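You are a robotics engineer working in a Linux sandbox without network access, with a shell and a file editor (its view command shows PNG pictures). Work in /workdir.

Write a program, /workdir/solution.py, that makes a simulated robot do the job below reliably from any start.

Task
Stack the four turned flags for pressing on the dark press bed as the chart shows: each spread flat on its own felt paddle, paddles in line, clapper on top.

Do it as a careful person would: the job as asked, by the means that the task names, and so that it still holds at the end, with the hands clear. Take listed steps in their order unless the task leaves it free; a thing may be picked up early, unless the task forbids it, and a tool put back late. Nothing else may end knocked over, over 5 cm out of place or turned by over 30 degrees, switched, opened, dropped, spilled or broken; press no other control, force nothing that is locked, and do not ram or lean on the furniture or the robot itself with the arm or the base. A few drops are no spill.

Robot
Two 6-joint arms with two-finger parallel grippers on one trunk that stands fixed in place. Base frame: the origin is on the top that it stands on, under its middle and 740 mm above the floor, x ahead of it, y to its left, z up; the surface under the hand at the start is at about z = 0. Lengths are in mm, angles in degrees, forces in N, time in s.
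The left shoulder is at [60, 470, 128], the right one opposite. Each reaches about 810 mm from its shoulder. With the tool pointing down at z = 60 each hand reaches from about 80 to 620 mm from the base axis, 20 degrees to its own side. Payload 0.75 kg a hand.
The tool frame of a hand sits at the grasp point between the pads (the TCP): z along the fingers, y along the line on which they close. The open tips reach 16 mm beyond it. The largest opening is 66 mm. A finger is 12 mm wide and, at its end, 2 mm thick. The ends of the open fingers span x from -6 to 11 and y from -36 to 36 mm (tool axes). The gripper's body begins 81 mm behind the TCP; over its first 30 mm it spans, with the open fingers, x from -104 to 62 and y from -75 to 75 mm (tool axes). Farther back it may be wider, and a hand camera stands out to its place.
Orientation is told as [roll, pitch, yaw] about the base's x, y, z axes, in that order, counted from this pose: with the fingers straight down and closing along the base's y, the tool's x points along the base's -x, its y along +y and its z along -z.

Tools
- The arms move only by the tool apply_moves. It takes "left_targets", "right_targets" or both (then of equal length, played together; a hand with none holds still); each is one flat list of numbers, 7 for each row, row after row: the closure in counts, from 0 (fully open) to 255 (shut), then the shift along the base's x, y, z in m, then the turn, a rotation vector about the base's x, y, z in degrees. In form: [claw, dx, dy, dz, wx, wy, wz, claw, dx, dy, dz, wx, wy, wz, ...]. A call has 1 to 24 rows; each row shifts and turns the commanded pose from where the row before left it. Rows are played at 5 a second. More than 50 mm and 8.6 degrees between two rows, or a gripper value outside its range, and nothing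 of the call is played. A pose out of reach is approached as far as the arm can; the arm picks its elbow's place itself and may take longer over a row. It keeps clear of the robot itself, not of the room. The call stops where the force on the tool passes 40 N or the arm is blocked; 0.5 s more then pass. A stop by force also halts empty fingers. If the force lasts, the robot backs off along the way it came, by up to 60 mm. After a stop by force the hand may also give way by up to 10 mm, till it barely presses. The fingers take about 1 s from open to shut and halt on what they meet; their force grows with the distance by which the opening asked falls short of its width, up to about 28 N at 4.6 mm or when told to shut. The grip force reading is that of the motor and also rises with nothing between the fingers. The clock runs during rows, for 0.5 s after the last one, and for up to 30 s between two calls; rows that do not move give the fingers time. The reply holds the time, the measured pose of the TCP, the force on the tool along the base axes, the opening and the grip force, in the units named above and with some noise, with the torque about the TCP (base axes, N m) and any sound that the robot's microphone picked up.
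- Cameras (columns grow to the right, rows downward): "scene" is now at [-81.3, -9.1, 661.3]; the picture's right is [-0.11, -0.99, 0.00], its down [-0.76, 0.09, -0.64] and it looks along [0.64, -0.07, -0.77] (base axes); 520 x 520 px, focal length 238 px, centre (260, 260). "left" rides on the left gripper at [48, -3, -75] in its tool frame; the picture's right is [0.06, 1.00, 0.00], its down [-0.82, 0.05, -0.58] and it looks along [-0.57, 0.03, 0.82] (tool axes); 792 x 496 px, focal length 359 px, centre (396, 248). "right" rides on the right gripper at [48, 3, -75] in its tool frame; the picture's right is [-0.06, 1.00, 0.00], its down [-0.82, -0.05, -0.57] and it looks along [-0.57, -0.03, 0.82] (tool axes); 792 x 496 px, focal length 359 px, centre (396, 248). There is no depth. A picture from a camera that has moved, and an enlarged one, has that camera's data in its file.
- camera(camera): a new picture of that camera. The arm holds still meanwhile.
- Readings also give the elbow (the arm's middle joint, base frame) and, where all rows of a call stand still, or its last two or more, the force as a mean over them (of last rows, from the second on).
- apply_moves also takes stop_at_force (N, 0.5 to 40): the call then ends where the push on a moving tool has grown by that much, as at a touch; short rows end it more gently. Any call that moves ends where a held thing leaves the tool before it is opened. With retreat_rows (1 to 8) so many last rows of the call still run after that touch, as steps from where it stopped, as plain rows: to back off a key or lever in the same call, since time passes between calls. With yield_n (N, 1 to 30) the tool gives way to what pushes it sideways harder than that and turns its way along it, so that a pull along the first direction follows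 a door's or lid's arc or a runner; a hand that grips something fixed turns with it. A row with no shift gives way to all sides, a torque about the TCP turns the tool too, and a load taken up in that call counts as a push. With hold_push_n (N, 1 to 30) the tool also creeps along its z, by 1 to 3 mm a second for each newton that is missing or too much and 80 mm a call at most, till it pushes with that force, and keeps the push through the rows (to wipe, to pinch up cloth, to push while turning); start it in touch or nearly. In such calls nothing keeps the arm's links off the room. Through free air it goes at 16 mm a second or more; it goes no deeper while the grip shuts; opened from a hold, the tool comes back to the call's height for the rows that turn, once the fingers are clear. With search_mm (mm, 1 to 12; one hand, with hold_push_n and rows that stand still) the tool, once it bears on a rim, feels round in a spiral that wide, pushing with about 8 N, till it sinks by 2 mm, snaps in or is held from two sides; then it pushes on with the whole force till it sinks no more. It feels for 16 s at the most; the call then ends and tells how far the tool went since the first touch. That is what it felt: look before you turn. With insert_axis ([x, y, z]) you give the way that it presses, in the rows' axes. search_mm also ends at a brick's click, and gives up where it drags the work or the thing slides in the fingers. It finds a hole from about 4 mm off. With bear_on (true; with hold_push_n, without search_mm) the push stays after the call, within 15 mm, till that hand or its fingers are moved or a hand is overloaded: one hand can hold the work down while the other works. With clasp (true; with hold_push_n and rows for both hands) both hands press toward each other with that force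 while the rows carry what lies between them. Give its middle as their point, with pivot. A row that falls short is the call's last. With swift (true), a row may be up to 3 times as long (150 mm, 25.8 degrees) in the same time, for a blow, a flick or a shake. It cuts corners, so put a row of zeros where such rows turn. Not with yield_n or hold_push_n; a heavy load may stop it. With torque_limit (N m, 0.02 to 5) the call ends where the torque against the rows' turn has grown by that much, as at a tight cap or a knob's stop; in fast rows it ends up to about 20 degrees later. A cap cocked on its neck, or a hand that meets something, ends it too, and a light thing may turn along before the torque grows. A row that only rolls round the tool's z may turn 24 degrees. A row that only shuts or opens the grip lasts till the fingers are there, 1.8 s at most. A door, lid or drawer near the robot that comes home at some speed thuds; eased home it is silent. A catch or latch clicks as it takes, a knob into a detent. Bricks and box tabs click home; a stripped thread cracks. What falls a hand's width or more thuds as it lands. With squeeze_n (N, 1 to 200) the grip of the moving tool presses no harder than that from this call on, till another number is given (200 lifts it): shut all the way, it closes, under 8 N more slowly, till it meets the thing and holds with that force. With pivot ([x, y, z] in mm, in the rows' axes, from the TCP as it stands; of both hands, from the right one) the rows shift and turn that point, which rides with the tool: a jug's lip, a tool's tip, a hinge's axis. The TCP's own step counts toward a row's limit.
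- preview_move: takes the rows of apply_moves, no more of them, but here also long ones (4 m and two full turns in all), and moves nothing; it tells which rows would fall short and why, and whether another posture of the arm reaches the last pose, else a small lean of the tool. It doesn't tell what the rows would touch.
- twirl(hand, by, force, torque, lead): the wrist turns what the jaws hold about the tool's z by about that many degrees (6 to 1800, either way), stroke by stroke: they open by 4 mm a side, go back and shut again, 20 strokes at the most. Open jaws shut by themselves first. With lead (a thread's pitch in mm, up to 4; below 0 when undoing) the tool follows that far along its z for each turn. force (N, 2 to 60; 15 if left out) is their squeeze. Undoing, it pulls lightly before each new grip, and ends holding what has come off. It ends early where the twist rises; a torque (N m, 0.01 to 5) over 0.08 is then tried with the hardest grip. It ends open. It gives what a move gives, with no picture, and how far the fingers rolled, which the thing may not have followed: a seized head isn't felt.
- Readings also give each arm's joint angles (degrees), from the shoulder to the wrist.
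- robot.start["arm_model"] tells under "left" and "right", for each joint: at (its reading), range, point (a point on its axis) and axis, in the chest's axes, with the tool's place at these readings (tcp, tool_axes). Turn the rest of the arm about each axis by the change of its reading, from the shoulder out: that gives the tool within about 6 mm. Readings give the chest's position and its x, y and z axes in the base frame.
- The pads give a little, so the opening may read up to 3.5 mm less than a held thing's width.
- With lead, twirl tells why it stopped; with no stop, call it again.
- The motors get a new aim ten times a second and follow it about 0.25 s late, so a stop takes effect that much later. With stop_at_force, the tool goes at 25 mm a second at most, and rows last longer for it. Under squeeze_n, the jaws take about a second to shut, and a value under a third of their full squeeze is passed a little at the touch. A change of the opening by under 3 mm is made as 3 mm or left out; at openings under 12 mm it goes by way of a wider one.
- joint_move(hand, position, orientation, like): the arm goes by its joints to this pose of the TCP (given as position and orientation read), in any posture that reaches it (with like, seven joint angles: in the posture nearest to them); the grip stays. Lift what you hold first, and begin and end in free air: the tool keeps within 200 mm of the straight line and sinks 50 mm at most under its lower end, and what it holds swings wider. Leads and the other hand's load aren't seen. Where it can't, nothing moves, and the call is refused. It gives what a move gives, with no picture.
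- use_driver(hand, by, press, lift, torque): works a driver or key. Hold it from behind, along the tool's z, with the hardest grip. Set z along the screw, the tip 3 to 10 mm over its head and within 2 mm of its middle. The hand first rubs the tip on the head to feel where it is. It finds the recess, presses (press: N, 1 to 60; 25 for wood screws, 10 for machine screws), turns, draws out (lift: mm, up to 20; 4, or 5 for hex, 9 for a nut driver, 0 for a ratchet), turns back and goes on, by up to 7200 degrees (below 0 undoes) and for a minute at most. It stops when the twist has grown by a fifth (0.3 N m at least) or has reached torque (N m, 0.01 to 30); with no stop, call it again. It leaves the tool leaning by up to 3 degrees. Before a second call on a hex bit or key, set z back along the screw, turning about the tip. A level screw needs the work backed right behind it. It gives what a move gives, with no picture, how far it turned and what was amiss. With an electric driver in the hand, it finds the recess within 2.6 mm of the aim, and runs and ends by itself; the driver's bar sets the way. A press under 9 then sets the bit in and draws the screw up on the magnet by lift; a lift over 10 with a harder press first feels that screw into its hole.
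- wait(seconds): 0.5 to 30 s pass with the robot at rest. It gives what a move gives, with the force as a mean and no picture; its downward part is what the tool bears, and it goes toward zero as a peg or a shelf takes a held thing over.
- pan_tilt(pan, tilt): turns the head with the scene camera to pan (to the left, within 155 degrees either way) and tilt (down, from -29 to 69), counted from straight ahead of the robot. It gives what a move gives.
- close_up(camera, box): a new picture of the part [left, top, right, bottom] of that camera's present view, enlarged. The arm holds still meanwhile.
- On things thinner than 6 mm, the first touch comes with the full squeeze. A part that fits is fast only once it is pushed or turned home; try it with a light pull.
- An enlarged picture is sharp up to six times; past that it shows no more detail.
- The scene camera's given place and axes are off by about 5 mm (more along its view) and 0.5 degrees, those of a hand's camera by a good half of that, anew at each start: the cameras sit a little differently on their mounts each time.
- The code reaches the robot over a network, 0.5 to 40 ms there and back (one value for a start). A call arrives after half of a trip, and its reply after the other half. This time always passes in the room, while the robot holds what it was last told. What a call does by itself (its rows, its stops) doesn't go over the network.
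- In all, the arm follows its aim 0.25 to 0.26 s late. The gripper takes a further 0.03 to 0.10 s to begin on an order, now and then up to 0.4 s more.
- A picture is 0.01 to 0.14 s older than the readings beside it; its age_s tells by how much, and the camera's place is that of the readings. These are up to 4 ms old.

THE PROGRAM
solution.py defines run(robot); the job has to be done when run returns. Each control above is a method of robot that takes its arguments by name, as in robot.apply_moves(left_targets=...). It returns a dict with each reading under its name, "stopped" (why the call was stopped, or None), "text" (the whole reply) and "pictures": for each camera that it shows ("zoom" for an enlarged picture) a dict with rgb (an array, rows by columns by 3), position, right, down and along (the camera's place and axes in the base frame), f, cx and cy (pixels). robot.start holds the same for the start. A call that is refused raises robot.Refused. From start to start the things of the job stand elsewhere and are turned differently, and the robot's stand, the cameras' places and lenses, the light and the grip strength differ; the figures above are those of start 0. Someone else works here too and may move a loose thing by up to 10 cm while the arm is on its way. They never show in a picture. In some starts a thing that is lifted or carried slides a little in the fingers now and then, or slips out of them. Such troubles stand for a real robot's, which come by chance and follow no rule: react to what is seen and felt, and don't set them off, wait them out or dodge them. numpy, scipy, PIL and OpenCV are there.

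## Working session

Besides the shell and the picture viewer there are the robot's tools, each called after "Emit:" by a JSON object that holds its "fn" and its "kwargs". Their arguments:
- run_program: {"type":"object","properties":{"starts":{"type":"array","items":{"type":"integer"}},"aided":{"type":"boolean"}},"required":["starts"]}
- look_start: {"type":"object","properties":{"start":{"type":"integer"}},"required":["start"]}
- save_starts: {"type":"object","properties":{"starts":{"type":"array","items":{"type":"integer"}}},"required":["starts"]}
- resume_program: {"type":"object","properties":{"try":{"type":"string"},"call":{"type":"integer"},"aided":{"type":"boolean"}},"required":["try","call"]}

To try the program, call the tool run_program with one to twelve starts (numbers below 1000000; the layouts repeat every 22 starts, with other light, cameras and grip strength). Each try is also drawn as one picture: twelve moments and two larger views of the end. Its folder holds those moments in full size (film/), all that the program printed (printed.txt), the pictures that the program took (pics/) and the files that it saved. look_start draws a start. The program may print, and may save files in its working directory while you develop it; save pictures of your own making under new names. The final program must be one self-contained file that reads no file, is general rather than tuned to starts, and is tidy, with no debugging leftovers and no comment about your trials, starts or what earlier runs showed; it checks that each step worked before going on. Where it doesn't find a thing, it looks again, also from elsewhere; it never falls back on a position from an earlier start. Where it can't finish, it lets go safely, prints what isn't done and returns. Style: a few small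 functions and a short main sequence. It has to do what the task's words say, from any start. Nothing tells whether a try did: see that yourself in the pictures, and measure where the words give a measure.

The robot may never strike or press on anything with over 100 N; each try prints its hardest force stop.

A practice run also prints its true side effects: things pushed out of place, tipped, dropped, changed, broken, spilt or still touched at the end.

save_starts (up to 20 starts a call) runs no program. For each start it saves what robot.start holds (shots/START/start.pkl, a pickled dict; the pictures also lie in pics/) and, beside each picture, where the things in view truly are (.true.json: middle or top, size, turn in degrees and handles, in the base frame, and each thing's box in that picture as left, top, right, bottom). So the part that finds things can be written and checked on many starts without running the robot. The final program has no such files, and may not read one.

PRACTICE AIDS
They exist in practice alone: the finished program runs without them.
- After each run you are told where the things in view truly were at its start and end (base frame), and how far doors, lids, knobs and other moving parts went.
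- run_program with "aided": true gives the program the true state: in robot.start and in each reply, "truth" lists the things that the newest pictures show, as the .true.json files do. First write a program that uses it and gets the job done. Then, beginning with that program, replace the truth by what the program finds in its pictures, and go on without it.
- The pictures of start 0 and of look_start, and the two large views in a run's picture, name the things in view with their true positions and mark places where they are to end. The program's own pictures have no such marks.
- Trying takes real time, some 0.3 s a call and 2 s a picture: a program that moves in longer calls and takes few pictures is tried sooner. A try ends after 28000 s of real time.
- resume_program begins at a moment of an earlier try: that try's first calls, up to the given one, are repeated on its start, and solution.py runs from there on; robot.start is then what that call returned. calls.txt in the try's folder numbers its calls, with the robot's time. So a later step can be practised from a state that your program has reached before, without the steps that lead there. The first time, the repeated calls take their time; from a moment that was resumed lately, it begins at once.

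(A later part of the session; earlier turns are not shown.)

```bash
cd /workdir && cat src/e_task.py
```

```text
# ---------------------------------------------------------------- choosing how to take things

HOLDS = {"paddle": (-82, 3, 30), "clapper": (0, 36, 26)}   # the fingertips' x and z on it, its width there
PINCH = 30                                                 # the opening that gathers a fold of a flag
PINCHES = [pose(10, yaw=turn) @ TIPS for turn in (90, -90)]
COMFORT = (5, 5, 26, 5, 5, 4)                              # how far plans stay from the joints' limits
POSTS = ((60, 470, 82), (60, -470, 82), (0, 10, 60))       # the robot's own columns: x, y, radius
GUARD = np.array([(62 * np.cos(angle), 100 * np.sin(angle), 40) for angle in np.radians(range(0, 360, 15))]
                 + [(50 * np.cos(angle), 50 * np.sin(angle), 0) for angle in np.radians(range(0, 360, 30))])
SPOTS = [*product(range(200, 400, 20), range(-100, 101, 20), [12]),    # where to put a thing aside: board, table
         *product(range(200, 400, 20), range(-500, -399, 20), [0])]
MOST_PUSH = 42                                             # the bed has to stay within 50 of its place


def in_room(cell, hand, points):
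    """Whether the hand with these points of it stays off the wall, the chart and the robot's own columns."""
    points = apply(hand, points)
    x, y, z = apply(inv(cell.board.pose), points).T
    return y.max() < 530 and (x - z / 5 < np.where(abs(y) < 260, 185, 290)).all() and all(
        norm(part[:, :2] - post[:2], axis=1).min() > post[2] - spare - cell.leeway
        for post in POSTS for part, spare in ((apply(hand, GUARD), 0), (points, 22)))


def hand_points(gap):
    parts = moving_parts(gap)
    blends = [share * parts[:, None] + (1 - share) * parts[:, :, None] for share in (0.2, 0.4)]
    return np.vstack([np.reshape(blends, (-1, 3)), BODY])


def has_room(cell, thing, hand, gap):
    """Whether the hand, at work on a thing, touches nothing else."""
    points = apply(hand, hand_points(gap))
    below = ground(cell.besides(thing), points, margin=4)[0]
    return in_room(cell, hand, hand_points(gap)) and (points[:, 2] > below - 3).all()


def fits(cell, thing, where, margin):
    """Whether the thing, put there, would keep a margin to the others."""
    there = Thing(thing.kind, where, thing.shape)
    neighbours = [other for other in cell.besides(thing) if other not in cell.riders(thing)
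                  and other.place[2] + max((box[3] for box in other.shape.boxes), default=2) > where[2, 3] + 4]
    return all(np.min(one.distance(other.rim), initial=99) > margin
               for neighbour in neighbours for one, other in ((there, neighbour), (neighbour, there)))


def carrying(cell, thing, start, goal):
    """A thing's poses over start and goal, high enough to pass over what lies between."""
    height = max(cell.height_along(start, goal, 100, thing), start[2, 3]) + (28 if thing.kind in HOLDS else 82)
    return [raised(where, height - where[2, 3]) for where in (start, goal)]


def effort(cell, arm, thing, start, grip, goal):
    """How awkward it is for an arm to take a thing by this grip from start to goal; inf if it can't."""
    gap = HOLDS[thing.kind][2] + 24 if thing.kind in HOLDS else PINCH
    hands = [where @ grip for where in (start, goal, *carrying(cell, thing, start, goal))]
    margin = np.subtract(COMFORT, (0, 0, cell.leeway / 3, 0, 0, 0))
    joints = [arm.joints_for(hand, margin) for hand in hands + [hand @ pose(z=HOVER) for hand in hands[:2]]]
    if any(one is None for one in joints) or not all(has_room(cell, thing, hand, gap) for hand in hands[:2]):
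        return np.inf
    if max(arm.elbow(one)[1] for one in joints) > ELBOW_ROOM - 6:
        return np.inf
    if any(norm(between(hand, failed) * (1, 1, 0.2, 3, 3, 1)) < 20 for hand in hands for failed in arm.no_go):
        return np.inf
    path = arm.line(joints[2], hands[3], pivot=inv(grip)[:3, 3])
    rim = apply(inv(grip), thing.shape.rim)
    points = np.vstack([BODY, rim]) if in_room(cell, hands[2], rim) else BODY
    if path is None or not all(in_room(cell, arm.pose_at(one), points) for one in path):
        return np.inf
    return len(path) + tilt(grip) - grip[0, 0]


def grips(thing, lean):
    """The hand's poses on a thing in which it can take it, leaning by so much."""
    if thing.kind in PRINTS:
        return PINCHES
    x, z, _ = HOLDS[thing.kind]
    tips = pose(x - lean / 5 * (thing.kind == "paddle"), 0, z + lean / 15)
    return [tips @ pose(yaw=turn, pitch=pitch) @ TIPS for turn, pitch in product((0, 180), {lean, -lean})]


def best_way(cell, arm, thing, start, goals):
    """The easiest grip and goal for an arm, or None."""
    for lean in (0, 12, 24, 35) if thing.kind in HOLDS else [0]:
        ways = list(product(grips(thing, lean), goals))
        efforts = [effort(cell, arm, thing, start, *way) for way in ways]
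        if min(efforts) < np.inf:
            return ways[np.argmin(efforts)]
    return None


def plan_aside(cell, thing, goals):
    """Arm, grip and goal to move a thing to a free place from which the right arm gets it to its seat, or None."""
    arms = [arm for arm in (cell.left, cell.right) if best_way(cell, arm, thing, thing.pose, [thing.pose])]
    spots = [(*spot, yaw) for spot in SPOTS for yaw in (0, 90, -90, 180)] if arms and thing.kind in HOLDS else []
    for x, y, z, yaw in sorted(spots, key=lambda spot: np.hypot(spot[0] - 60, 470 + abs(spot[1])) + abs(spot[3]) / 3):
        spot = pose(x, y, z, yaw) @ pose(-HOLDS[thing.kind][0])
        if (cell.board.distance(spot[:3, 3])[0] < -50 or z == 0) and fits(cell, thing, spot, 15):
            for arm in arms:
                way = best_way(cell, arm, thing, thing.pose, [spot])
                if way and best_way(cell, cell.right, thing, spot, goals):
                    return arm, *way
    return None


def lies_free(cell, thing, where):
    """Whether the thing, slid there, would be well supported and apart from the others."""
    rim = apply(where, thing.shape.rim)
    if thing.kind in HOLDS:
        return cell.board.distance(where[:3, 3])[0] < -25 and fits(cell, thing, where, 4)
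    apart = all(norm(rim[:, None] - other.rim, axis=2).min() > 8 for other in cell.loose if other is not thing)
    level = np.ptp(ground(cell.things, rim, margin=12)[0]) < 1
    return apart and level and has_room(cell, thing, where @ PINCHES[0], PINCH + 20)


def plan_slide(cell, thing, goals):
    """Arm, touch and goal to slide a thing that can't be taken where it lies to the nearest place where it can."""
    if thing.kind in PRINTS:
        points = thing.shape.rim[::3] * 0.7
        points = points[np.argsort(-cell.bed.distance(apply(thing.pose, points))[0])[:3]]
    else:
        points = [(x, 0, 10.7 if thing.kind == "paddle" else 56) for x in (0, 30, -30)]
        points = [point for point in points if cell.board.distance(apply(thing.pose, point))[0] < -20]
    touches = [pose(*point, turn) @ TIPS for point in points for turn in range(0, 360, 30)]
    for more, least, angle in product((30, 12) if thing.kind in HOLDS else [12], range(10, 111, 10), range(0, 360, 15)):
        enough, goal = (pose(*apply(pose(yaw=angle), (way, 0, 0))) @ thing.pose for way in (least, least + more))
        for arm in (cell.right, cell.left) if lies_free(cell, thing, goal) else ():
            if all(best_way(cell, arm, thing, where, [where] if thing.kind in HOLDS else goals)
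                   for where in (enough, goal)):
                efforts = [effort(cell, arm, thing, thing.pose, touch, goal) for touch in touches]
                if np.isfinite(efforts).any():
                    return arm, touches[np.isfinite(efforts).argmax()], goal
    cell.leeway = min(cell.leeway + 8, 24)
    raise Trouble(f"no hand can get at the {thing.kind}")


# ---------------------------------------------------------------- handling

def take_hold(arm, thing, grip, least_gap, most_gap):
    if not least_gap < arm.gap < most_gap:
        raise Trouble(f"the fingers didn't get hold of the {thing.kind}")
    held = inv(thing.pose) @ arm.pose
    if thing.kind in HOLDS:    # the pads have drawn it in line
        held = frame(held[:3, 3] * (1, 0, 1), grip[:3, :3])
    arm.load, arm.origin, arm.grip, arm.first_grip = thing, thing.pose, held, held


def check_load(cell, arm):
    if not arm.holding:
        raise Trouble(f"the {arm.load.kind} has slipped out of the fingers")
    cell.look(arm)


def carry(cell, arm, goal):
    """Lift the load and take it over a goal."""
    start, end = carrying(cell, arm.load, arm.pose @ inv(arm.grip), goal)
    arm.move(start @ arm.grip, 15)
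    check_load(cell, arm)
    arm.move(end @ arm.grip, 20, pivot=inv(arm.grip)[:3, 3])


def lift_off(arm):
    arm.move(arm.reachable(arm.pose @ pose(z=60)), 15)
    arm.fingers(WIDEST)


def let_go(arm):
    """Open the fingers just enough, and lift them off."""
    arm.fingers(HOLDS[arm.load.kind][2] + 20 if arm.load and arm.load.kind in HOLDS else max(PINCH, arm.opening))
    arm.load = None
    lift_off(arm)


def set_down(cell, arm, goal):
    """Carry the load to a goal, given as a function, and leave it there. A flag lands tip first."""
    thing = arm.load
    carry(cell, arm, goal() @ pose(-65 * (thing.kind in PRINTS)))
    check_load(cell, arm)
    if thing.kind in PRINTS:
        arm.move(goal() @ pose(6, z=20) @ arm.grip, 8, within=2.5)
        arm.follow(raised(goal(), 9) @ arm.grip, 4)
    else:
        arm.move(raised(goal(), 14) @ arm.grip, 8, within=1.5)
        check_load(cell, arm)
        arm.touch_down(raised(goal(), -2) @ arm.grip, 2)
        if thing.kind == "clapper" and cell.top.distance(goal()[:3, 3])[0] < 0:
            arm.press(10, 10)
    cell.put(thing, arm.origin, goal())
    let_go(arm)
    cell.locate(arm, thing)


def move_rigid(cell, arm, thing, grip, goal):
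    """Pick up a paddle or the clapper and set it down at a goal."""
    width = HOLDS[thing.kind][2]
    if cell.approach(arm, thing, grip):
        arm.fingers(width + 24)
        arm.move(thing.pose @ grip, 10, within=2)
        arm.fingers(0)
        take_hold(arm, thing, grip, width - 5, width + 5)
        set_down(cell, arm, goal)


def set_fingertips(cell, arm, thing, touch, opening, force):
    """Set the fingertips down on a thing; False if it turns out to have moved."""
    if not cell.approach(arm, thing, touch):
        return False
    arm.fingers(opening)
    arm.touch_down(thing.pose @ touch, force)
    return True


def move_flag(cell, arm, flag, grip, goal):
    """Pinch up a fold of a flag and lay the flag down at a goal."""
    if set_fingertips(cell, arm, flag, grip, PINCH, 5):
        cell.pinched.add(flag.kind)
        arm.opening, flag.shape = 0, CREASED[flag.kind]
        arm.press(5, 5, squeeze_n=8)
        take_hold(arm, flag, grip, 0.8, 10)
        set_down(cell, arm, goal)


def smooth(cell, flag):
    """Set the fingertips lightly on a flag, well to both sides of its crease, and draw it apart."""
    arm, way = cell.right, best_way(cell, cell.right, flag, flag.pose, [flag.pose])
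    if way and set_fingertips(cell, arm, flag, pose(-12) @ way[0], 38, 2):
        arm.fingers(53)
        lift_off(arm)
        cell.locate(arm, flag)


def slide(cell, arm, thing, touch, goal):
    """Slide a thing to a goal under the fingertips."""
    if set_fingertips(cell, arm, thing, touch, 0 if thing.kind in PRINTS else 44, 5):
        arm.follow(goal @ inv(thing.pose) @ arm.pose, 6, hold_push_n=5)
        cell.put(thing, thing.pose, goal)
        lift_off(arm)
        cell.locate(arm, thing)


def pat_down(cell, arm, paddle):
    """Press on a paddle that the crease of the flag below still holds up."""
    touch = min((pose(15, 0, 10.7, turn) @ TIPS for turn in range(0, 360, 90)),
                key=lambda one: effort(cell, arm, paddle, paddle.pose, one, paddle.pose))
    if set_fingertips(cell, arm, paddle, touch, PINCH, 6):
        arm.press(6, 10)
        lift_off(arm)
        cell.locate(arm, paddle)


def shift_bed(cell):
    """Push the bed a little farther onto the board if it might tip, or if it lies over flags."""
    arm, bed = cell.right, cell.bed
    free = [flag for flag in cell.loose if flag.kind in PRINTS and has_room(cell, flag, flag.pose @ PINCHES[0], PINCH)]
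    if len(free) == 4 and cell.board.distance(bed.place)[0] < -30:
        return
    inward = cell.board.place - bed.place
    turn = max(range(0, 360, 90), key=lambda yaw: (bed.pose @ pose(yaw=yaw))[:3, 0] @ inward)
    push = 0
    while push + cell.bed_pushed < MOST_PUSH and fits(cell, bed, bed.pose @ pose(yaw=turn) @ pose(push + 2), 2):
        push += 2
    if push < 10:
        return
    if not cell.approach(arm, bed, pose(yaw=turn) @ pose(-120, z=8) @ TIPS):
        raise Trouble("the bed is not where it seemed to be")
    start = bed.pose
    lean = pose(pitch=-22) @ TIPS    # fingertips first: the fingers' backs would wedge the bed down
    side = pose(*bed.place[:2], 20, heading(bed.pose) + turn) @ pose(-100)
    arm.move(side @ pose(-20, z=20) @ lean, 10, pivot=(0, 0, -16))
    arm.move(side @ pose(-15) @ lean, 10, within=2)
    cell.bed_pushed += push
    arm.move(side @ pose(push, z=4) @ lean, 6)
    arm.move(side @ pose(push - 30, z=14) @ lean, 10)
    let_go(arm)
    cell.survey()
    if norm(bed.place - start[:3, 3]) < push / 2:
        cell.bed_pushed -= push / 2
        raise Trouble("the bed didn't give way")


# ---------------------------------------------------------------- the job

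TRIES = 16
LAYERS = [kind for flag in CHART_ORDER for kind in ("paddle", flag)] + ["clapper"]


def seat(cell, kind, turn=0):
    """Where the next layer belongs: flags in the middle of the felt, the rest in line with what is below."""
    offset = pose(9, z=24) if cell.top is cell.bed else pose(13, z=10.7) if kind in PRINTS else pose(z=13)
    return cell.top.pose @ offset @ pose(yaw=turn)


def seats(cell, kind):
    return [seat(cell, kind, turn) for turn in ((0, 180) if kind == "clapper" else (0,))]


def misfit(cell, thing):
    """How far a thing is from its seat along and about each axis, in shares of what is allowed."""
    in_line = thing.kind == "paddle" and cell.top is not cell.bed
    shift, turn = ((22, 10), 25) if thing.kind in PRINTS else ((6, 5), 4) if in_line else ((12, 10), 6)
    errors = [abs(between(np.eye(4), inv(where) @ thing.pose)) for where in seats(cell, thing.kind)]
    return min(errors, key=norm) / (*shift, 3, 2.5, 2.5, turn)


def untidy(cell):
    """Whether a layer has shifted under the top one, and it is still worth restacking."""
    return cell.put_aside < 5 and cell.juts_out()


def clear_away(cell, thing):
    """Put a paddle or the clapper aside, to get at what is below it."""
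    if not (plan := plan_aside(cell, thing, [thing.pose])):
        raise Trouble(f"there is no room to put the {thing.kind} aside")
    cell.put_aside += 1
    move_rigid(cell, plan[0], thing, plan[1], lambda: plan[2])


def bring(cell, thing):
    """Take one step that gets a thing nearer to its seat."""
    goals, off, below = seats(cell, thing.kind), misfit(cell, thing), cell.top
    rise = thing.place[2] - goals[0][2, 3]
    if below.distance(thing.place)[0] < -20 and (rise < -7 or rise > 9 and tilt(thing.pose) < 2):
        raise Trouble("the stack is not as high as it seemed")
    if thing.kind == "paddle" and cell.stack and off[[0, 1, 5]].max() < min(off[2:5].max(), 2.5) and off.max() < 3.5:
        pat_down(cell, cell.right, thing)
    elif way := best_way(cell, cell.right, thing, thing.pose, goals):
        move, offset = move_flag if thing.kind in PRINTS else move_rigid, inv(below.pose) @ way[1]
        move(cell, cell.right, thing, way[0], lambda: below.pose @ offset)
    elif plan := plan_aside(cell, thing, goals):
        move_rigid(cell, plan[0], thing, plan[1], lambda: plan[2])
        if not cell.in_place(cell.overview(), below) or untidy(cell):
            raise Trouble("the stack is not as it was left")
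    else:
        arm, touch, goal = plan_slide(cell, thing, goals)
        slide(cell, arm, thing, touch, goal)


def inspect(cell, thing):
    """Look from close by at a thing on the stack."""
    cell.travel(cell.right, seat(cell, thing.kind) @ pose(-70, z=110))
    cell.right.fingers(WIDEST)
    cell.locate(cell.right, thing)


def settle(cell, thing):
    """Bring a thing to its seat, until a look shows that it sits there."""
    for attempt in range(8):
        if misfit(cell, thing).max() < max(1, attempt / 4):
            return
        bring(cell, thing)
    raise Trouble(f"the {thing.kind} doesn't come to sit on the stack")


def flatten(cell, flag):
    """Smooth a flag that is too rucked for the next paddle to press it flat; lay it anew if that doesn't help."""
    for enough, remedy in ((0.82, smooth), (0.8, smooth), (0.76, bring), (0.8, smooth), (0.76, None)):
        if laid_out(cell.last_view, cell.top)[1] >= enough:
            return
        if remedy:
            remedy(cell, flag)
            settle(cell, flag)
    print(f"The {flag.kind} flag doesn't come to lie quite flat.")


def choose(cell, kind):
    """The thing for the next layer: a paddle that bears the next flag, or else the nearest bare one."""
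    upcoming, place = LAYERS[len(cell.stack):][:2], seat(cell, kind)[:3, 3]
    return min(cell.seek(kind), key=lambda thing: norm(thing.place - place) + sum(
        -2000 if flag.kind in upcoming else 2000 for flag in cell.riders(thing)))


def add_layer(cell, kind):
    thing = choose(cell, kind)
    if misfit(cell, thing).max() < 3:
        inspect(cell, thing)
    settle(cell, thing)
    if kind in PRINTS:
        flatten(cell, thing)
    cell.loose.remove(thing)
    cell.stack.append(thing)
    if untidy(cell):
        raise Trouble("something juts out of the stack")


def obstruction(cell):
    """The uppermost thing that has to come off the bed before stacking can go on, or None."""
    if not cell.heap:
        return cell.top if untidy(cell) else None
    kind, thing = LAYERS[len(cell.stack)], max(cell.heap, key=lambda one: one.place[2])
    is_next = kind in HOLDS and cell.heap == [choose(cell, kind)] and thing.place[2] < seat(cell, kind)[2, 3] + 9
    return None if is_next else thing


def make_safe(cell, arm):
    """Put back what the hand still holds, and lift the hand clear."""
    origin = arm.origin
    try:
        if arm.load and arm.holding:
            set_down(cell, arm, lambda: origin)
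    except Trouble as trouble:
        print("While putting back:", trouble)
        if arm.load and arm.holding:
            load = arm.pose @ inv(arm.grip)
            arm.touch_down(raised(arm.pose, cell.height_along(load, load, 30, arm.load) - load[2, 3]), 2)
    if arm.pose[2, 3] < 220:
        let_go(arm)


def run(robot):
    cell, troubles = Cell(robot), []
    for tries_left in reversed(range(TRIES)):
        try:
            for arm in (cell.left, cell.right):
                make_safe(cell, arm)
            cell.survey()
            if not tries_left or len(cell.stack) == len(LAYERS) and not untidy(cell):
                break
            if thing := obstruction(cell):
                clear_away(cell, thing)
                continue
            if not cell.stack:
                shift_bed(cell)
            for kind in LAYERS[len(cell.stack):]:
                add_layer(cell, kind)
        except (Trouble, robot.Refused, np.linalg.LinAlgError) as trouble:
            print("Looking again:", trouble)
            troubles.append((len(cell.stack), str(trouble)))
            if troubles.count(troubles[-1]) > 2:    # come at it another way
                cell.right.no_go.append(cell.right.pose)
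    if missing := LAYERS[len(cell.stack):]:
        print("Not stacked:", ", ".join(missing))
    else:
        print("A paddle is out of line." if cell.juts_out() else "The stack is complete.")
```

Emit:
{"fn": "run_program", "kwargs": {"starts": [16004,16115,16226,16337,16448,16559,16670,16781,16892,17003,17114,17225], "aided": false}}

```text
start 16004: the program ran to its end; ended at 443 s after 381 calls; force stops 0; side effects: none; picture: runs/070_start16004/film.png
truly, at the start (base frame, mm): felt paddle middle [284.0, -30.0, 19.0], turned -90.0 degrees; felt paddle middle [285.0, 100.0, 19.0], turned -90.0 degrees; felt paddle middle [286.0, 230.0, 19.0], turned -90.0 degrees; felt paddle middle [308.0, 439.0, 19.0], turned 73.0 degrees; turned deer flag middle [394.0, -505.0, 1.0], its own corners [[420.0, -543.0, 1.0], [420.0, -467.0, 1.0], [320.0, -505.0, 1.0], [320.0, -505.0, 1.0]], 100% lying open; turned holly flag middle [267.0, -396.0, 1.0], its own corners [[291.0, -435.0, 1.0], [294.0, -360.0, 1.0], [193.0, -393.0, 0.0], [193.0, -393.0, 0.0]], 100% lying open; turned star flag middle [395.0, -394.0, 1.0], its own corners [[422.0, -432.0, 1.0], [420.0, -356.0, 1.0], [322.0, -394.0, 0.0], [322.0, -394.0, 0.0]], 100% lying open; turned forest flag middle [259.0, -521.0, 1.0], its own corners [[272.0, -565.0, 1.0], [295.0, -493.0, 1.0], [189.0, -500.0, 0.0], [189.0, -500.0, 0.0]], 100% lying open; wooden clapper middle [442.0, 153.0, 40.0], turned 171.0 degrees; dark press bed middle [357.0, -235.0, 24.0], turned -106.0 degrees; blue project board middle [345.0, 64.0, 6.0], turned -90.0 degrees; pressing chart middle [624.0, 53.0, 133.0], turned -91.0 degrees
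truly, at the end (base frame, mm): felt paddle middle [350.0, -234.0, 43.0], turned -106.0 degrees; felt paddle middle [350.0, -234.0, 56.0], turned -105.0 degrees; felt paddle middle [348.0, -233.0, 69.0], turned -106.0 degrees; felt paddle middle [346.0, -232.0, 82.0], turned -106.0 degrees; wooden clapper middle [361.0, -236.0, 117.0], turned 74.0 degrees; dark press bed middle [357.0, -235.0, 24.0], turned -106.0 degrees
The stack is complete.

start 16115: the program ran to its end; ended at 452 s after 371 calls; force stops 0; side effects: none; picture: runs/070_start16115/film.png
truly, at the start (base frame, mm): felt paddle middle [282.0, -35.0, 19.0], turned -90.0 degrees; felt paddle middle [281.0, 95.0, 19.0], turned -90.0 degrees; felt paddle middle [280.0, 225.0, 19.0], turned -90.0 degrees; felt paddle middle [266.0, 403.0, 19.0], turned 99.0 degrees; turned deer flag middle [394.0, -505.0, 1.0], its own corners [[420.0, -543.0, 1.0], [420.0, -467.0, 1.0], [320.0, -505.0, 1.0], [320.0, -505.0, 1.0]], 100% lying open; turned holly flag middle [267.0, -396.0, 1.0], its own corners [[291.0, -435.0, 1.0], [294.0, -360.0, 1.0], [194.0, -393.0, 0.0], [194.0, -393.0, 0.0]], 100% lying open; turned star flag middle [395.0, -394.0, 1.0], its own corners [[422.0, -432.0, 1.0], [421.0, -356.0, 1.0], [322.0, -394.0, 0.0], [322.0, -394.0, 0.0]], 100% lying open; turned forest flag middle [259.0, -521.0, 1.0], its own corners [[272.0, -564.0, 1.0], [296.0, -493.0, 1.0], [189.0, -499.0, 0.0], [189.0, -499.0, 0.0]], 100% lying open; wooden clapper middle [444.0, 132.0, 40.0], turned -2.0 degrees; dark press bed middle [320.0, -247.0, 24.0], turned -101.0 degrees; blue project board middle [341.0, 61.0, 6.0], turned -90.0 degrees; pressing chart middle [625.0, 95.0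, 133.0], turned -92.0 degrees
truly, at the end (base frame, mm): felt paddle middle [313.0, -245.0, 43.0], turned -101.0 degrees; felt paddle middle [314.0, -242.0, 56.0], turned -99.0 degrees; felt paddle middle [314.0, -242.0, 69.0], turned -99.0 degrees; felt paddle middle [314.0, -241.0, 82.0], turned -99.0 degrees; wooden clapper middle [335.0, -243.0, 117.0], turned -98.0 degrees; dark press bed middle [320.0, -247.0, 24.0], turned -101.0 degrees
Looking again: the fingers didn't get hold of the paddle
The stack is complete.

start 16226: the program ran to its end; ended at 444 s after 367 calls; force stops 0; side effects: none; picture: runs/070_start16226/film.png
truly, at the start (base frame, mm): felt paddle middle [278.0, -59.0, 19.0], turned -89.0 degrees; felt paddle middle [276.0, 71.0, 19.0], turned -89.0 degrees; felt paddle middle [273.0, 201.0, 19.0], turned -89.0 degrees; felt paddle middle [245.0, 357.0, 19.0], turned -55.0 degrees; turned deer flag middle [394.0, -505.0, 1.0], its own corners [[420.0, -543.0, 1.0], [420.0, -467.0, 1.0], [320.0, -505.0, 1.0], [320.0, -505.0, 1.0]], 100% lying open; turned holly flag middle [267.0, -396.0, 1.0], its own corners [[291.0, -435.0, 1.0], [294.0, -360.0, 1.0], [193.0, -393.0, 0.0], [193.0, -393.0, 0.0]], 100% lying open; turned star flag middle [395.0, -394.0, 1.0], its own corners [[422.0, -432.0, 1.0], [420.0, -356.0, 1.0], [322.0, -394.0, 0.0], [322.0, -394.0, 0.0]], 100% lying open; turned forest flag middle [259.0, -521.0, 1.0], its own corners [[272.0, -565.0, 1.0], [295.0, -493.0, 1.0], [189.0, -500.0, 0.0], [189.0, -500.0, 0.0]], 100% lying open; wooden clapper middle [433.0, 91.0, 40.0], turned 85.0 degrees; dark press bed middle [312.0, -238.0, 24.0], turned -89.0 degrees
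truly, at the end (base frame, mm): felt paddle middle [301.0, -240.0, 43.0], turned -88.0 degrees; felt paddle middle [303.0, -240.0, 56.0], turned -88.0 degrees; felt paddle middle [302.0, -239.0, 69.0], turned -88.0 degrees; felt paddle middle [301.0, -239.0, 82.0], turned -88.0 degrees; turned forest flag middle [348.0, -238.0, 88.0], its own corners [[375.0, -273.0, 88.0], [371.0, -199.0, 88.0], [278.0, -247.0, 88.0], [278.0, -247.0, 88.0]], 100% lying open; wooden clapper middle [320.0, -240.0, 117.0], turned -87.0 degrees; dark press bed middle [312.0, -238.0, 24.0], turned -89.0 degrees
Looking again: the left arm was stopped: stopped in row 4 (left hand): the held thing left the tool; the commanded pose is now the measured one
The stack is complete.

start 16337: the program ran to its end; ended at 473 s after 363 calls; force stops 0; side effects: none; picture: runs/070_start16337/film.png
truly, at the start (base frame, mm): felt paddle middle [290.0, -62.0, 19.0], turned -90.0 degrees; felt paddle middle [291.0, 68.0, 19.0], turned -90.0 degrees; felt paddle middle [321.0, 221.0, 19.0], turned 94.0 degrees; felt paddle middle [251.0, 384.0, 19.0], turned -108.0 degrees; turned deer flag middle [394.0, -505.0, 1.0], its own corners [[420.0, -543.0, 1.0], [420.0, -467.0, 1.0], [320.0, -505.0, 1.0], [320.0, -505.0, 1.0]], 100% lying open; turned holly flag middle [267.0, -396.0, 1.0], its own corners [[291.0, -435.0, 1.0], [294.0, -360.0, 1.0], [194.0, -393.0, 0.0], [194.0, -393.0, 0.0]], 100% lying open; turned star flag middle [395.0, -394.0, 1.0], its own corners [[422.0, -432.0, 1.0], [421.0, -356.0, 1.0], [322.0, -394.0, 0.0], [322.0, -394.0, 0.0]], 100% lying open; turned forest flag middle [259.0, -521.0, 1.0], its own corners [[272.0, -564.0, 1.0], [296.0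, -493.0, 1.0], [189.0, -499.0, 0.0], [189.0, -499.0, 0.0]], 100% lying open; wooden clapper middle [452.0, 55.0, 40.0], turned -161.0 degrees; dark press bed middle [364.0, -302.0, 23.0], turned 177.0 degrees; blue project board middle [351.0, 33.0, 6.0], turned -90.0 degrees; pressing chart middle [625.0, 50.0, 133.0], turned -90.0 degrees
truly, at the end (base frame, mm): felt paddle middle [352.0, -264.0, 42.0], turned -90.0 degrees; felt paddle middle [351.0, -263.0, 55.0], turned -90.0 degrees; felt paddle middle [351.0, -262.0, 68.0], turned -90.0 degrees; felt paddle middle [350.0, -261.0, 81.0], turned -90.0 degrees; turned forest flag middle [391.0, -262.0, 87.0], its own corners [[418.0, -299.0, 87.0], [416.0, -224.0, 88.0], [318.0, -264.0, 87.0], [318.0, -264.0, 87.0]], 100% lying open; wooden clapper middle [370.0, -260.0, 116.0], turned 91.0 degrees; dark press bed middle [359.0, -265.0, 23.0], turned 180.0 degrees
The stack is complete.

start 16448: the program ran to its end; ended at 482 s after 393 calls; force stops 0; side effects: none; picture: runs/070_start16448/film.png
truly, at the start (base frame, mm): felt paddle middle [290.0, -45.0, 19.0], turned -90.0 degrees; felt paddle middle [169.0, 95.0, 16.0], turned -93.0 degrees; felt paddle middle [290.0, 215.0, 19.0], turned -90.0 degrees; felt paddle middle [276.0, 395.0, 19.0], turned -113.0 degrees; turned deer flag middle [394.0, -505.0, 1.0], its own corners [[420.0, -543.0, 1.0], [420.0, -467.0, 1.0], [320.0, -505.0, 1.0], [320.0, -505.0, 1.0]], 100% lying open; turned holly flag middle [267.0, -396.0, 1.0], its own corners [[291.0, -435.0, 1.0], [294.0, -360.0, 1.0], [194.0, -393.0, 0.0], [194.0, -393.0, 0.0]], 100% lying open; turned star flag middle [395.0, -394.0, 1.0], its own corners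 [[422.0, -432.0, 1.0], [421.0, -356.0, 1.0], [322.0, -394.0, 0.0], [322.0, -394.0, 0.0]], 100% lying open; turned forest flag middle [259.0, -521.0, 1.0], its own corners [[272.0, -564.0, 1.0], [296.0, -493.0, 1.0], [189.0, -499.0, 0.0], [189.0, -499.0, 0.0]], 100% lying open; wooden clapper middle [426.0, 77.0, 40.0], turned -104.0 degrees; dark press bed middle [312.0, -229.0, 24.0], turned 20.0 degrees; blue project board middle [350.0, 50.0, 6.0], turned -90.0 degrees; pressing chart middle [625.0, 50.0, 133.0], turned -90.0 degrees
truly, at the end (base frame, mm): felt paddle middle [308.0, -231.0, 43.0], turned -70.0 degrees; felt paddle middle [307.0, -232.0, 56.0], turned -70.0 degrees; felt paddle middle [308.0, -232.0, 69.0], turned -70.0 degrees; felt paddle middle [309.0, -233.0, 82.0], turned -70.0 degrees; wooden clapper middle [327.0, -229.0, 117.0], turned 110.0 degrees; dark press bed middle [312.0, -229.0, 24.0], turned 20.0 degrees
Looking again: the left arm was stopped: stopped in row 5 (left hand): the held thing left the tool; the commanded pose is now the measured one
The stack is complete.

start 16559: the program ran to its end; ended at 460 s after 356 calls; force stops 0; side effects: none; picture: runs/070_start16559/film.png
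truly, at the start (base frame, mm): felt paddle middle [236.0, -48.0, 19.0], turned -87.0 degrees; felt paddle middle [271.0, 86.0, 19.0], turned -92.0 degrees; felt paddle middle [276.0, 216.0, 19.0], turned -92.0 degrees; felt paddle middle [292.0, 377.0, 19.0], turned 39.0 degrees; turned deer flag middle [394.0, -505.0, 1.0], its own corners [[420.0, -543.0, 1.0], [420.0, -467.0, 1.0], [320.0, -505.0, 1.0], [320.0, -505.0, 1.0]], 100% lying open; turned holly flag middle [267.0, -396.0, 1.0], its own corners [[291.0, -435.0, 1.0], [294.0, -360.0, 1.0], [194.0, -393.0, 0.0], [194.0, -393.0, 0.0]], 100% lying open; turned star flag middle [395.0, -394.0, 1.0], its own corners [[422.0, -432.0, 1.0], [421.0, -356.0, 1.0], [322.0, -394.0, 0.0], [322.0, -394.0, 0.0]], 100% lying open; turned forest flag middle [259.0, -521.0, 1.0], its own corners [[272.0, -564.0, 1.0], [296.0, -493.0, 1.0], [189.0, -499.0, 0.0], [189.0, -499.0, 0.0]], 100% lying open; wooden clapper middle [434.0, 15.0, 40.0], turned -2.0 degrees; dark press bed middle [312.0, -268.0, 24.0], turned -69.0 degrees; blue project board middle [330.0, 49.0, 6.0], turned -92.0 degrees; pressing chart middle [617.0, 91.0, 133.0], turned -90.0 degrees
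truly, at the end (base frame, mm): felt paddle middle [295.0, -237.0, 43.0], turned -69.0 degrees; felt paddle middle [296.0, -239.0, 56.0], turned -69.0 degrees; felt paddle middle [296.0, -239.0, 69.0], turned -70.0 degrees; felt paddle middle [296.0, -239.0, 82.0], turned -69.0 degrees; wooden clapper middle [315.0, -231.0, 117.0], turned -68.0 degrees; dark press bed middle [300.0, -232.0, 24.0], turned -69.0 degrees
Looking again: the fingers didn't get hold of the clapper
The stack is complete.

start 16670: the program ran to its end; ended at 436 s after 314 calls; force stops 0; side effects: none; picture: runs/070_start16670/film.png
truly, at the start (base frame, mm): felt paddle middle [283.0, -41.0, 19.0], turned -90.0 degrees; felt paddle middle [283.0, 89.0, 19.0], turned -90.0 degrees; felt paddle middle [282.0, 219.0, 19.0], turned -90.0 degrees; felt paddle middle [294.0, 429.0, 19.0], turned -5.0 degrees; turned deer flag middle [394.0, -505.0, 1.0], its own corners [[420.0, -543.0, 1.0], [420.0, -467.0, 1.0], [320.0, -505.0, 1.0], [320.0, -505.0, 1.0]], 100% lying open; turned holly flag middle [267.0, -396.0, 1.0], its own corners [[291.0, -435.0, 1.0], [294.0, -360.0, 1.0], [193.0, -393.0, 0.0], [193.0, -393.0, 0.0]], 100% lying open; turned star flag middle [395.0, -394.0, 1.0], its own corners [[422.0, -432.0, 1.0], [420.0, -356.0, 1.0], [322.0, -394.0, 0.0], [322.0, -394.0, 0.0]], 100% lying open; turned forest flag middle [259.0, -521.0, 1.0], its own corners [[272.0, -565.0, 1.0], [295.0, -493.0, 1.0], [189.0, -500.0, 0.0], [189.0, -500.0, 0.0]], 100% lying open; wooden clapper middle [446.0, -97.0, 40.0], turned 104.0 degrees; dark press bed middle [372.0, -296.0, 23.0], turned 104.0 degrees; blue project board middle [343.0, 54.0, 6.0], turned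 -90.0 degrees; pressing chart middle [628.0, 92.0, 133.0], turned -91.0 degrees
truly, at the end (base frame, mm): felt paddle middle [361.0, -279.0, 42.0], turned -79.0 degrees; felt paddle middle [359.0, -279.0, 55.0], turned -79.0 degrees; felt paddle middle [358.0, -279.0, 68.0], turned -79.0 degrees; felt paddle middle [359.0, -280.0, 81.0], turned -79.0 degrees; wooden clapper middle [377.0, -283.0, 115.0], turned 102.0 degrees; dark press bed middle [370.0, -277.0, 23.0], turned 102.0 degrees
The stack is complete.

start 16781: the program ran to its end; ended at 423 s after 356 calls; force stops 0; side effects: none; picture: runs/070_start16781/film.png
truly, at the start (base frame, mm): felt paddle middle [255.0, 9.0, 19.0], turned -94.0 degrees; felt paddle middle [264.0, 139.0, 19.0], turned -94.0 degrees; felt paddle middle [272.0, 268.0, 19.0], turned -94.0 degrees; felt paddle middle [282.0, 449.0, 19.0], turned 153.0 degrees; turned deer flag middle [394.0, -505.0, 1.0], its own corners [[420.0, -543.0, 1.0], [420.0, -467.0, 1.0], [320.0, -505.0, 1.0], [320.0, -505.0, 1.0]], 100% lying open; turned holly flag middle [267.0, -396.0, 1.0], its own corners [[291.0, -435.0, 1.0], [294.0, -360.0, 1.0], [194.0, -393.0, 0.0], [194.0, -393.0, 0.0]], 100% lying open; turned star flag middle [395.0, -394.0, 1.0], its own corners [[422.0, -432.0, 1.0], [421.0, -356.0, 1.0], [322.0, -394.0, 0.0], [322.0, -394.0, 0.0]], 100% lying open; turned forest flag middle [259.0, -521.0, 1.0], its own corners [[272.0, -564.0, 1.0], [296.0, -493.0, 1.0], [189.0, -499.0, 0.0], [189.0, -499.0, 0.0]], 100% lying open; wooden clapper middle [424.0, 62.0, 40.0], turned -4.0 degrees; dark press bed middle [334.0, -222.0, 24.0], turned -166.0 degrees; blue project board middle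 [321.0, 100.0, 6.0], turned -94.0 degrees; pressing chart middle [621.0, 48.0, 133.0], turned -91.0 degrees
truly, at the end (base frame, mm): felt paddle middle [327.0, -226.0, 43.0], turned -78.0 degrees; felt paddle middle [328.0, -226.0, 56.0], turned -77.0 degrees; felt paddle middle [328.0, -226.0, 69.0], turned -78.0 degrees; felt paddle middle [328.0, -225.0, 82.0], turned -78.0 degrees; wooden clapper middle [343.0, -219.0, 117.0], turned -78.0 degrees; dark press bed middle [334.0, -222.0, 24.0], turned -166.0 degrees
The stack is complete.

start 16892: the program ran to its end; ended at 488 s after 397 calls; force stops 0; side effects: none; picture: runs/070_start16892/film.png
truly, at the start (base frame, mm): felt paddle middle [273.0, -59.0, 19.0], turned -89.0 degrees; felt paddle middle [198.0, 92.0, 19.0], turned -91.0 degrees; felt paddle middle [266.0, 201.0, 19.0], turned -89.0 degrees; felt paddle middle [263.0, 331.0, 19.0], turned -89.0 degrees; turned deer flag middle [394.0, -505.0, 1.0], its own corners [[420.0, -543.0, 1.0], [420.0, -467.0, 1.0], [320.0, -505.0, 1.0], [320.0, -505.0, 1.0]], 100% lying open; turned holly flag middle [267.0, -396.0, 1.0], its own corners [[291.0, -435.0, 1.0], [294.0, -360.0, 1.0], [193.0, -393.0, 0.0], [193.0, -393.0, 0.0]], 100% lying open; turned star flag middle [395.0, -394.0, 1.0], its own corners [[422.0, -432.0, 1.0], [420.0, -356.0, 1.0], [322.0, -394.0, 0.0], [322.0, -394.0, 0.0]], 100% lying open; turned forest flag middle [259.0, -521.0, 1.0], its own corners [[272.0, -565.0, 1.0], [295.0, -493.0, 1.0], [189.0, -500.0, 0.0], [189.0, -500.0, 0.0]], 100% lying open; wooden clapper middle [436.0, 11.0, 40.0], turned 1.0 degrees; dark press bed middle [322.0, -312.0, 23.0], turned -103.0 degrees
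truly, at the end (base frame, mm): felt paddle middle [310.0, -282.0, 41.0], turned -98.0 degrees; felt paddle middle [311.0, -281.0, 55.0], turned -97.0 degrees; felt paddle middle [311.0, -281.0, 68.0], turned -97.0 degrees; felt paddle middle [312.0, -282.0, 81.0], turned -97.0 degrees; wooden clapper middle [327.0, -282.0, 116.0], turned 82.0 degrees; dark press bed middle [320.0, -276.0, 23.0], turned -97.0 degrees
Looking again: the fingers didn't get hold of the clapper
The stack is complete.

start 17003: the program ran to its end; ended at 509 s after 418 calls; force stops 0; side effects: none; picture: runs/070_start17003/film.png
truly, at the start (base frame, mm): felt paddle middle [279.0, 7.0, 19.0], turned -90.0 degrees; felt paddle middle [179.0, 137.0, 19.0], turned -94.0 degrees; felt paddle middle [279.0, 267.0, 19.0], turned -90.0 degrees; felt paddle middle [237.0, 490.0, 19.0], turned -159.0 degrees; turned deer flag middle [394.0, -455.0, 1.0], its own corners [[420.0, -493.0, 1.0], [420.0, -417.0, 1.0], [320.0, -455.0, 1.0], [320.0, -455.0, 1.0]], 100% lying open; turned holly flag middle [267.0, -346.0, 1.0], its own corners [[291.0, -385.0, 1.0], [294.0, -310.0, 1.0], [193.0, -343.0, 0.0], [193.0, -343.0, 0.0]], 100% lying open; turned star flag middle [395.0, -344.0, 1.0], its own corners [[422.0, -382.0, 1.0], [420.0, -306.0, 1.0], [322.0, -344.0, 0.0], [322.0, -344.0, 0.0]], 100% lying open; turned forest flag middle [259.0, -471.0, 1.0], its own corners [[272.0, -515.0, 1.0], [295.0, -443.0, 1.0], [189.0, -450.0, 0.0], [189.0, -450.0, 0.0]], 100% lying open; wooden clapper middle [444.0, 72.0, 40.0], turned 0.0 degrees; dark press bed middle [339.0, -229.0, 24.0], turned -150.0 degrees; blue project board middle [339.0, 102.0, 6.0], turned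 -90.0 degrees; pressing chart middle [619.0, 136.0, 133.0], turned -90.0 degrees
truly, at the end (base frame, mm): felt paddle middle [319.0, -201.0, 43.0], turned -60.0 degrees; felt paddle middle [318.0, -201.0, 56.0], turned -60.0 degrees; felt paddle middle [317.0, -202.0, 69.0], turned -60.0 degrees; felt paddle middle [317.0, -203.0, 82.0], turned -59.0 degrees; turned forest flag middle [353.0, -183.0, 88.0], its own corners [[395.0, -199.0, 88.0], [354.0, -136.0, 88.0], [293.0, -224.0, 88.0], [293.0, -224.0, 88.0]], 100% lying open; wooden clapper middle [330.0, -195.0, 117.0], turned -59.0 degrees; dark press bed middle [325.0, -198.0, 24.0], turned -151.0 degrees
Looking again: the left arm was stopped: stopped in row 4 (left hand): the held thing left the tool; the commanded pose is now the measured one
The stack is complete.

start 17114: the program ran to its end; ended at 465 s after 362 calls; force stops 0; side effects: none; picture: runs/070_start17114/film.png
truly, at the start (base frame, mm): felt paddle middle [264.0, -62.0, 19.0], turned -91.0 degrees; felt paddle middle [266.0, 68.0, 19.0], turned -91.0 degrees; felt paddle middle [268.0, 198.0, 19.0], turned -91.0 degrees; felt paddle middle [236.0, 364.0, 19.0], turned 25.0 degrees; turned deer flag middle [394.0, -505.0, 1.0], its own corners [[420.0, -543.0, 1.0], [420.0, -467.0, 1.0], [320.0, -505.0, 1.0], [320.0, -505.0, 1.0]], 100% lying open; turned holly flag middle [267.0, -396.0, 1.0], its own corners [[291.0, -435.0, 1.0], [294.0, -360.0, 1.0], [194.0, -393.0, 0.0], [194.0, -393.0, 0.0]], 100% lying open; turned star flag middle [395.0, -394.0, 1.0], its own corners [[422.0, -432.0, 1.0], [421.0, -356.0, 1.0], [322.0, -394.0, 0.0], [322.0, -394.0, 0.0]], 100% lying open; turned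 forest flag middle [259.0, -521.0, 1.0], its own corners [[272.0, -564.0, 1.0], [296.0, -493.0, 1.0], [189.0, -499.0, 0.0], [189.0, -499.0, 0.0]], 100% lying open; wooden clapper middle [430.0, 1.0, 40.0], turned -1.0 degrees; dark press bed middle [316.0, -328.0, 23.0], turned 163.0 degrees; blue project board middle [326.0, 32.0, 6.0], turned -91.0 degrees; pressing chart middle [619.0, 46.0, 133.0], turned -89.0 degrees
truly, at the end (base frame, mm): felt paddle middle [313.0, -300.0, 42.0], turned -104.0 degrees; felt paddle middle [313.0, -298.0, 55.0], turned -103.0 degrees; felt paddle middle [314.0, -297.0, 68.0], turned -104.0 degrees; felt paddle middle [314.0, -296.0, 81.0], turned -103.0 degrees; wooden clapper middle [332.0, -299.0, 116.0], turned 76.0 degrees; dark press bed middle [320.0, -299.0, 23.0], turned 166.0 degrees
Looking again: the paddle has slipped in the fingers
While putting back: the paddle has slipped in the fingers
The stack is complete.

start 17225: the program ran to its end; ended at 415 s after 344 calls; force stops 0; side effects: none; picture: runs/070_start17225/film.png
truly, at the start (base frame, mm): felt paddle middle [282.0, -54.0, 19.0], turned -89.0 degrees; felt paddle middle [280.0, 76.0, 19.0], turned -89.0 degrees; felt paddle middle [278.0, 206.0, 19.0], turned -89.0 degrees; felt paddle middle [272.0, 371.0, 19.0], turned 33.0 degrees; turned deer flag middle [394.0, -505.0, 1.0], its own corners [[420.0, -543.0, 1.0], [420.0, -467.0, 1.0], [320.0, -505.0, 1.0], [320.0, -505.0, 1.0]], 100% lying open; turned holly flag middle [267.0, -396.0, 1.0], its own corners [[291.0, -435.0, 1.0], [294.0, -360.0, 1.0], [193.0, -393.0, 0.0], [193.0, -393.0, 0.0]], 100% lying open; turned star flag middle [395.0, -394.0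, 1.0], its own corners [[422.0, -432.0, 1.0], [420.0, -356.0, 1.0], [322.0, -394.0, 0.0], [322.0, -394.0, 0.0]], 100% lying open; turned forest flag middle [259.0, -521.0, 1.0], its own corners [[272.0, -565.0, 1.0], [295.0, -493.0, 1.0], [189.0, -500.0, 0.0], [189.0, -500.0, 0.0]], 100% lying open; wooden clapper middle [431.0, 189.0, 40.0], turned -3.0 degrees; dark press bed middle [357.0, -228.0, 24.0], turned 171.0 degrees; blue project board middle [341.0, 43.0, 6.0], turned -89.0 degrees; pressing chart middle [627.0, 23.0, 133.0], turned -90.0 degrees
truly, at the end (base frame, mm): felt paddle middle [352.0, -228.0, 43.0], turned -99.0 degrees; felt paddle middle [349.0, -229.0, 56.0], turned -99.0 degrees; felt paddle middle [350.0, -227.0, 69.0], turned -99.0 degrees; felt paddle middle [351.0, -226.0, 82.0], turned -99.0 degrees; turned forest flag middle [392.0, -234.0, 88.0], its own corners [[411.0, -275.0, 88.0], [425.0, -202.0, 88.0], [321.0, -222.0, 88.0], [321.0, -222.0, 88.0]], 100% lying open; wooden clapper middle [369.0, -228.0, 117.0], turned -99.0 degrees; dark press bed middle [357.0, -228.0, 24.0], turned 171.0 degrees
The stack is complete.
```

```bash
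cd /workdir && cat tmp/layers.py | head -70; ls runs/070_start16004 | head; ls runs/070_start16004/pics | wc -l
```

```text
# layers.py size run:x:y:heading ... : top views of the stack each time the hand leaves it
import sys,glob,json,cv2,numpy as np
S=int(sys.argv[1]); rows=[]
for a in sys.argv[2:]:
    run,x,y,h=a.split(':'); x,y,h=float(x),float(y),np.radians(float(h)+90); c=np.array([x,y])+18*np.array([np.cos(h),np.sin(h)])
    P=[(f,json.load(open(f))) for f in sorted(glob.glob(f'/workdir/runs/{run}/pics/*.json'))]
    near=[('right' in f) and np.linalg.norm(np.array(j['position'][:2])+60*np.array(j['along'][:2])-c)<150 and abs(j['position'][1]-c[1])<125 for f,j in P]+[False]
    ims=[]
    for i,(f,j) in enumerate(P):
        if near[i] and not near[i+1]:
            g=np.linspace(95,-95,S); u,v=np.meshgrid(g,g)
            z=max(min(j['position'][2]-140,100),45)
            W=np.stack([c[0]+v*np.cos(h)-u*np.sin(h),c[1]+v*np.sin(h)+u*np.cos(h),0*u+z],-1)-j['position']
            d=W@j['along']; m=[(W@j[k]/d*j['f']+j[q]).astype('f') for k,q in(('right','cx'),('down','cy'))]
            im=cv2.remap(cv2.imread(f[:-4]+'png'),*m,cv2.INTER_LINEAR); cv2.putText(im,f.split('/')[-1][:3],(2,12),0,.4,(0,255,255),1); ims.append(im)
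    cv2.putText(ims[0],run[9:],(2,S-5),0,.5,(0,255,255),1); rows.append(ims)
n=min(max(map(len,rows)),11); out=[]
for r in rows:
    for k in range(0,len(r),n): q=r[k:k+n]; out.append(np.hstack(q+[q[0]*0]*(n-len(q))))
cv2.imwrite('/workdir/tmp/a.png',np.vstack(out))
calls.txt
film
film.png
pics
printed.txt
solution.py
192
```

```bash
cd /workdir && python3 tmp/layers.py 150 070_start16004:350:-234:-106 070_start16115:314:-242:-99 070_start16226:302:-240:-88 070_start16337:351:-263:-90 070_start16448:308:-232:-70 070_start16559:296:-239:-69 && cp tmp/a.png tmp/a1.png && python3 tmp/layers.py 150 070_start16670:359:-279:-79 070_start16781:328:-226:-78 070_start16892:311:-281:-97 070_start17003:318:-202:-60 070_start17114:313:-298:-103 070_start17225:350:-228:-99 && cp tmp/a.png tmp/a2.png
```

```text
(no output)
```

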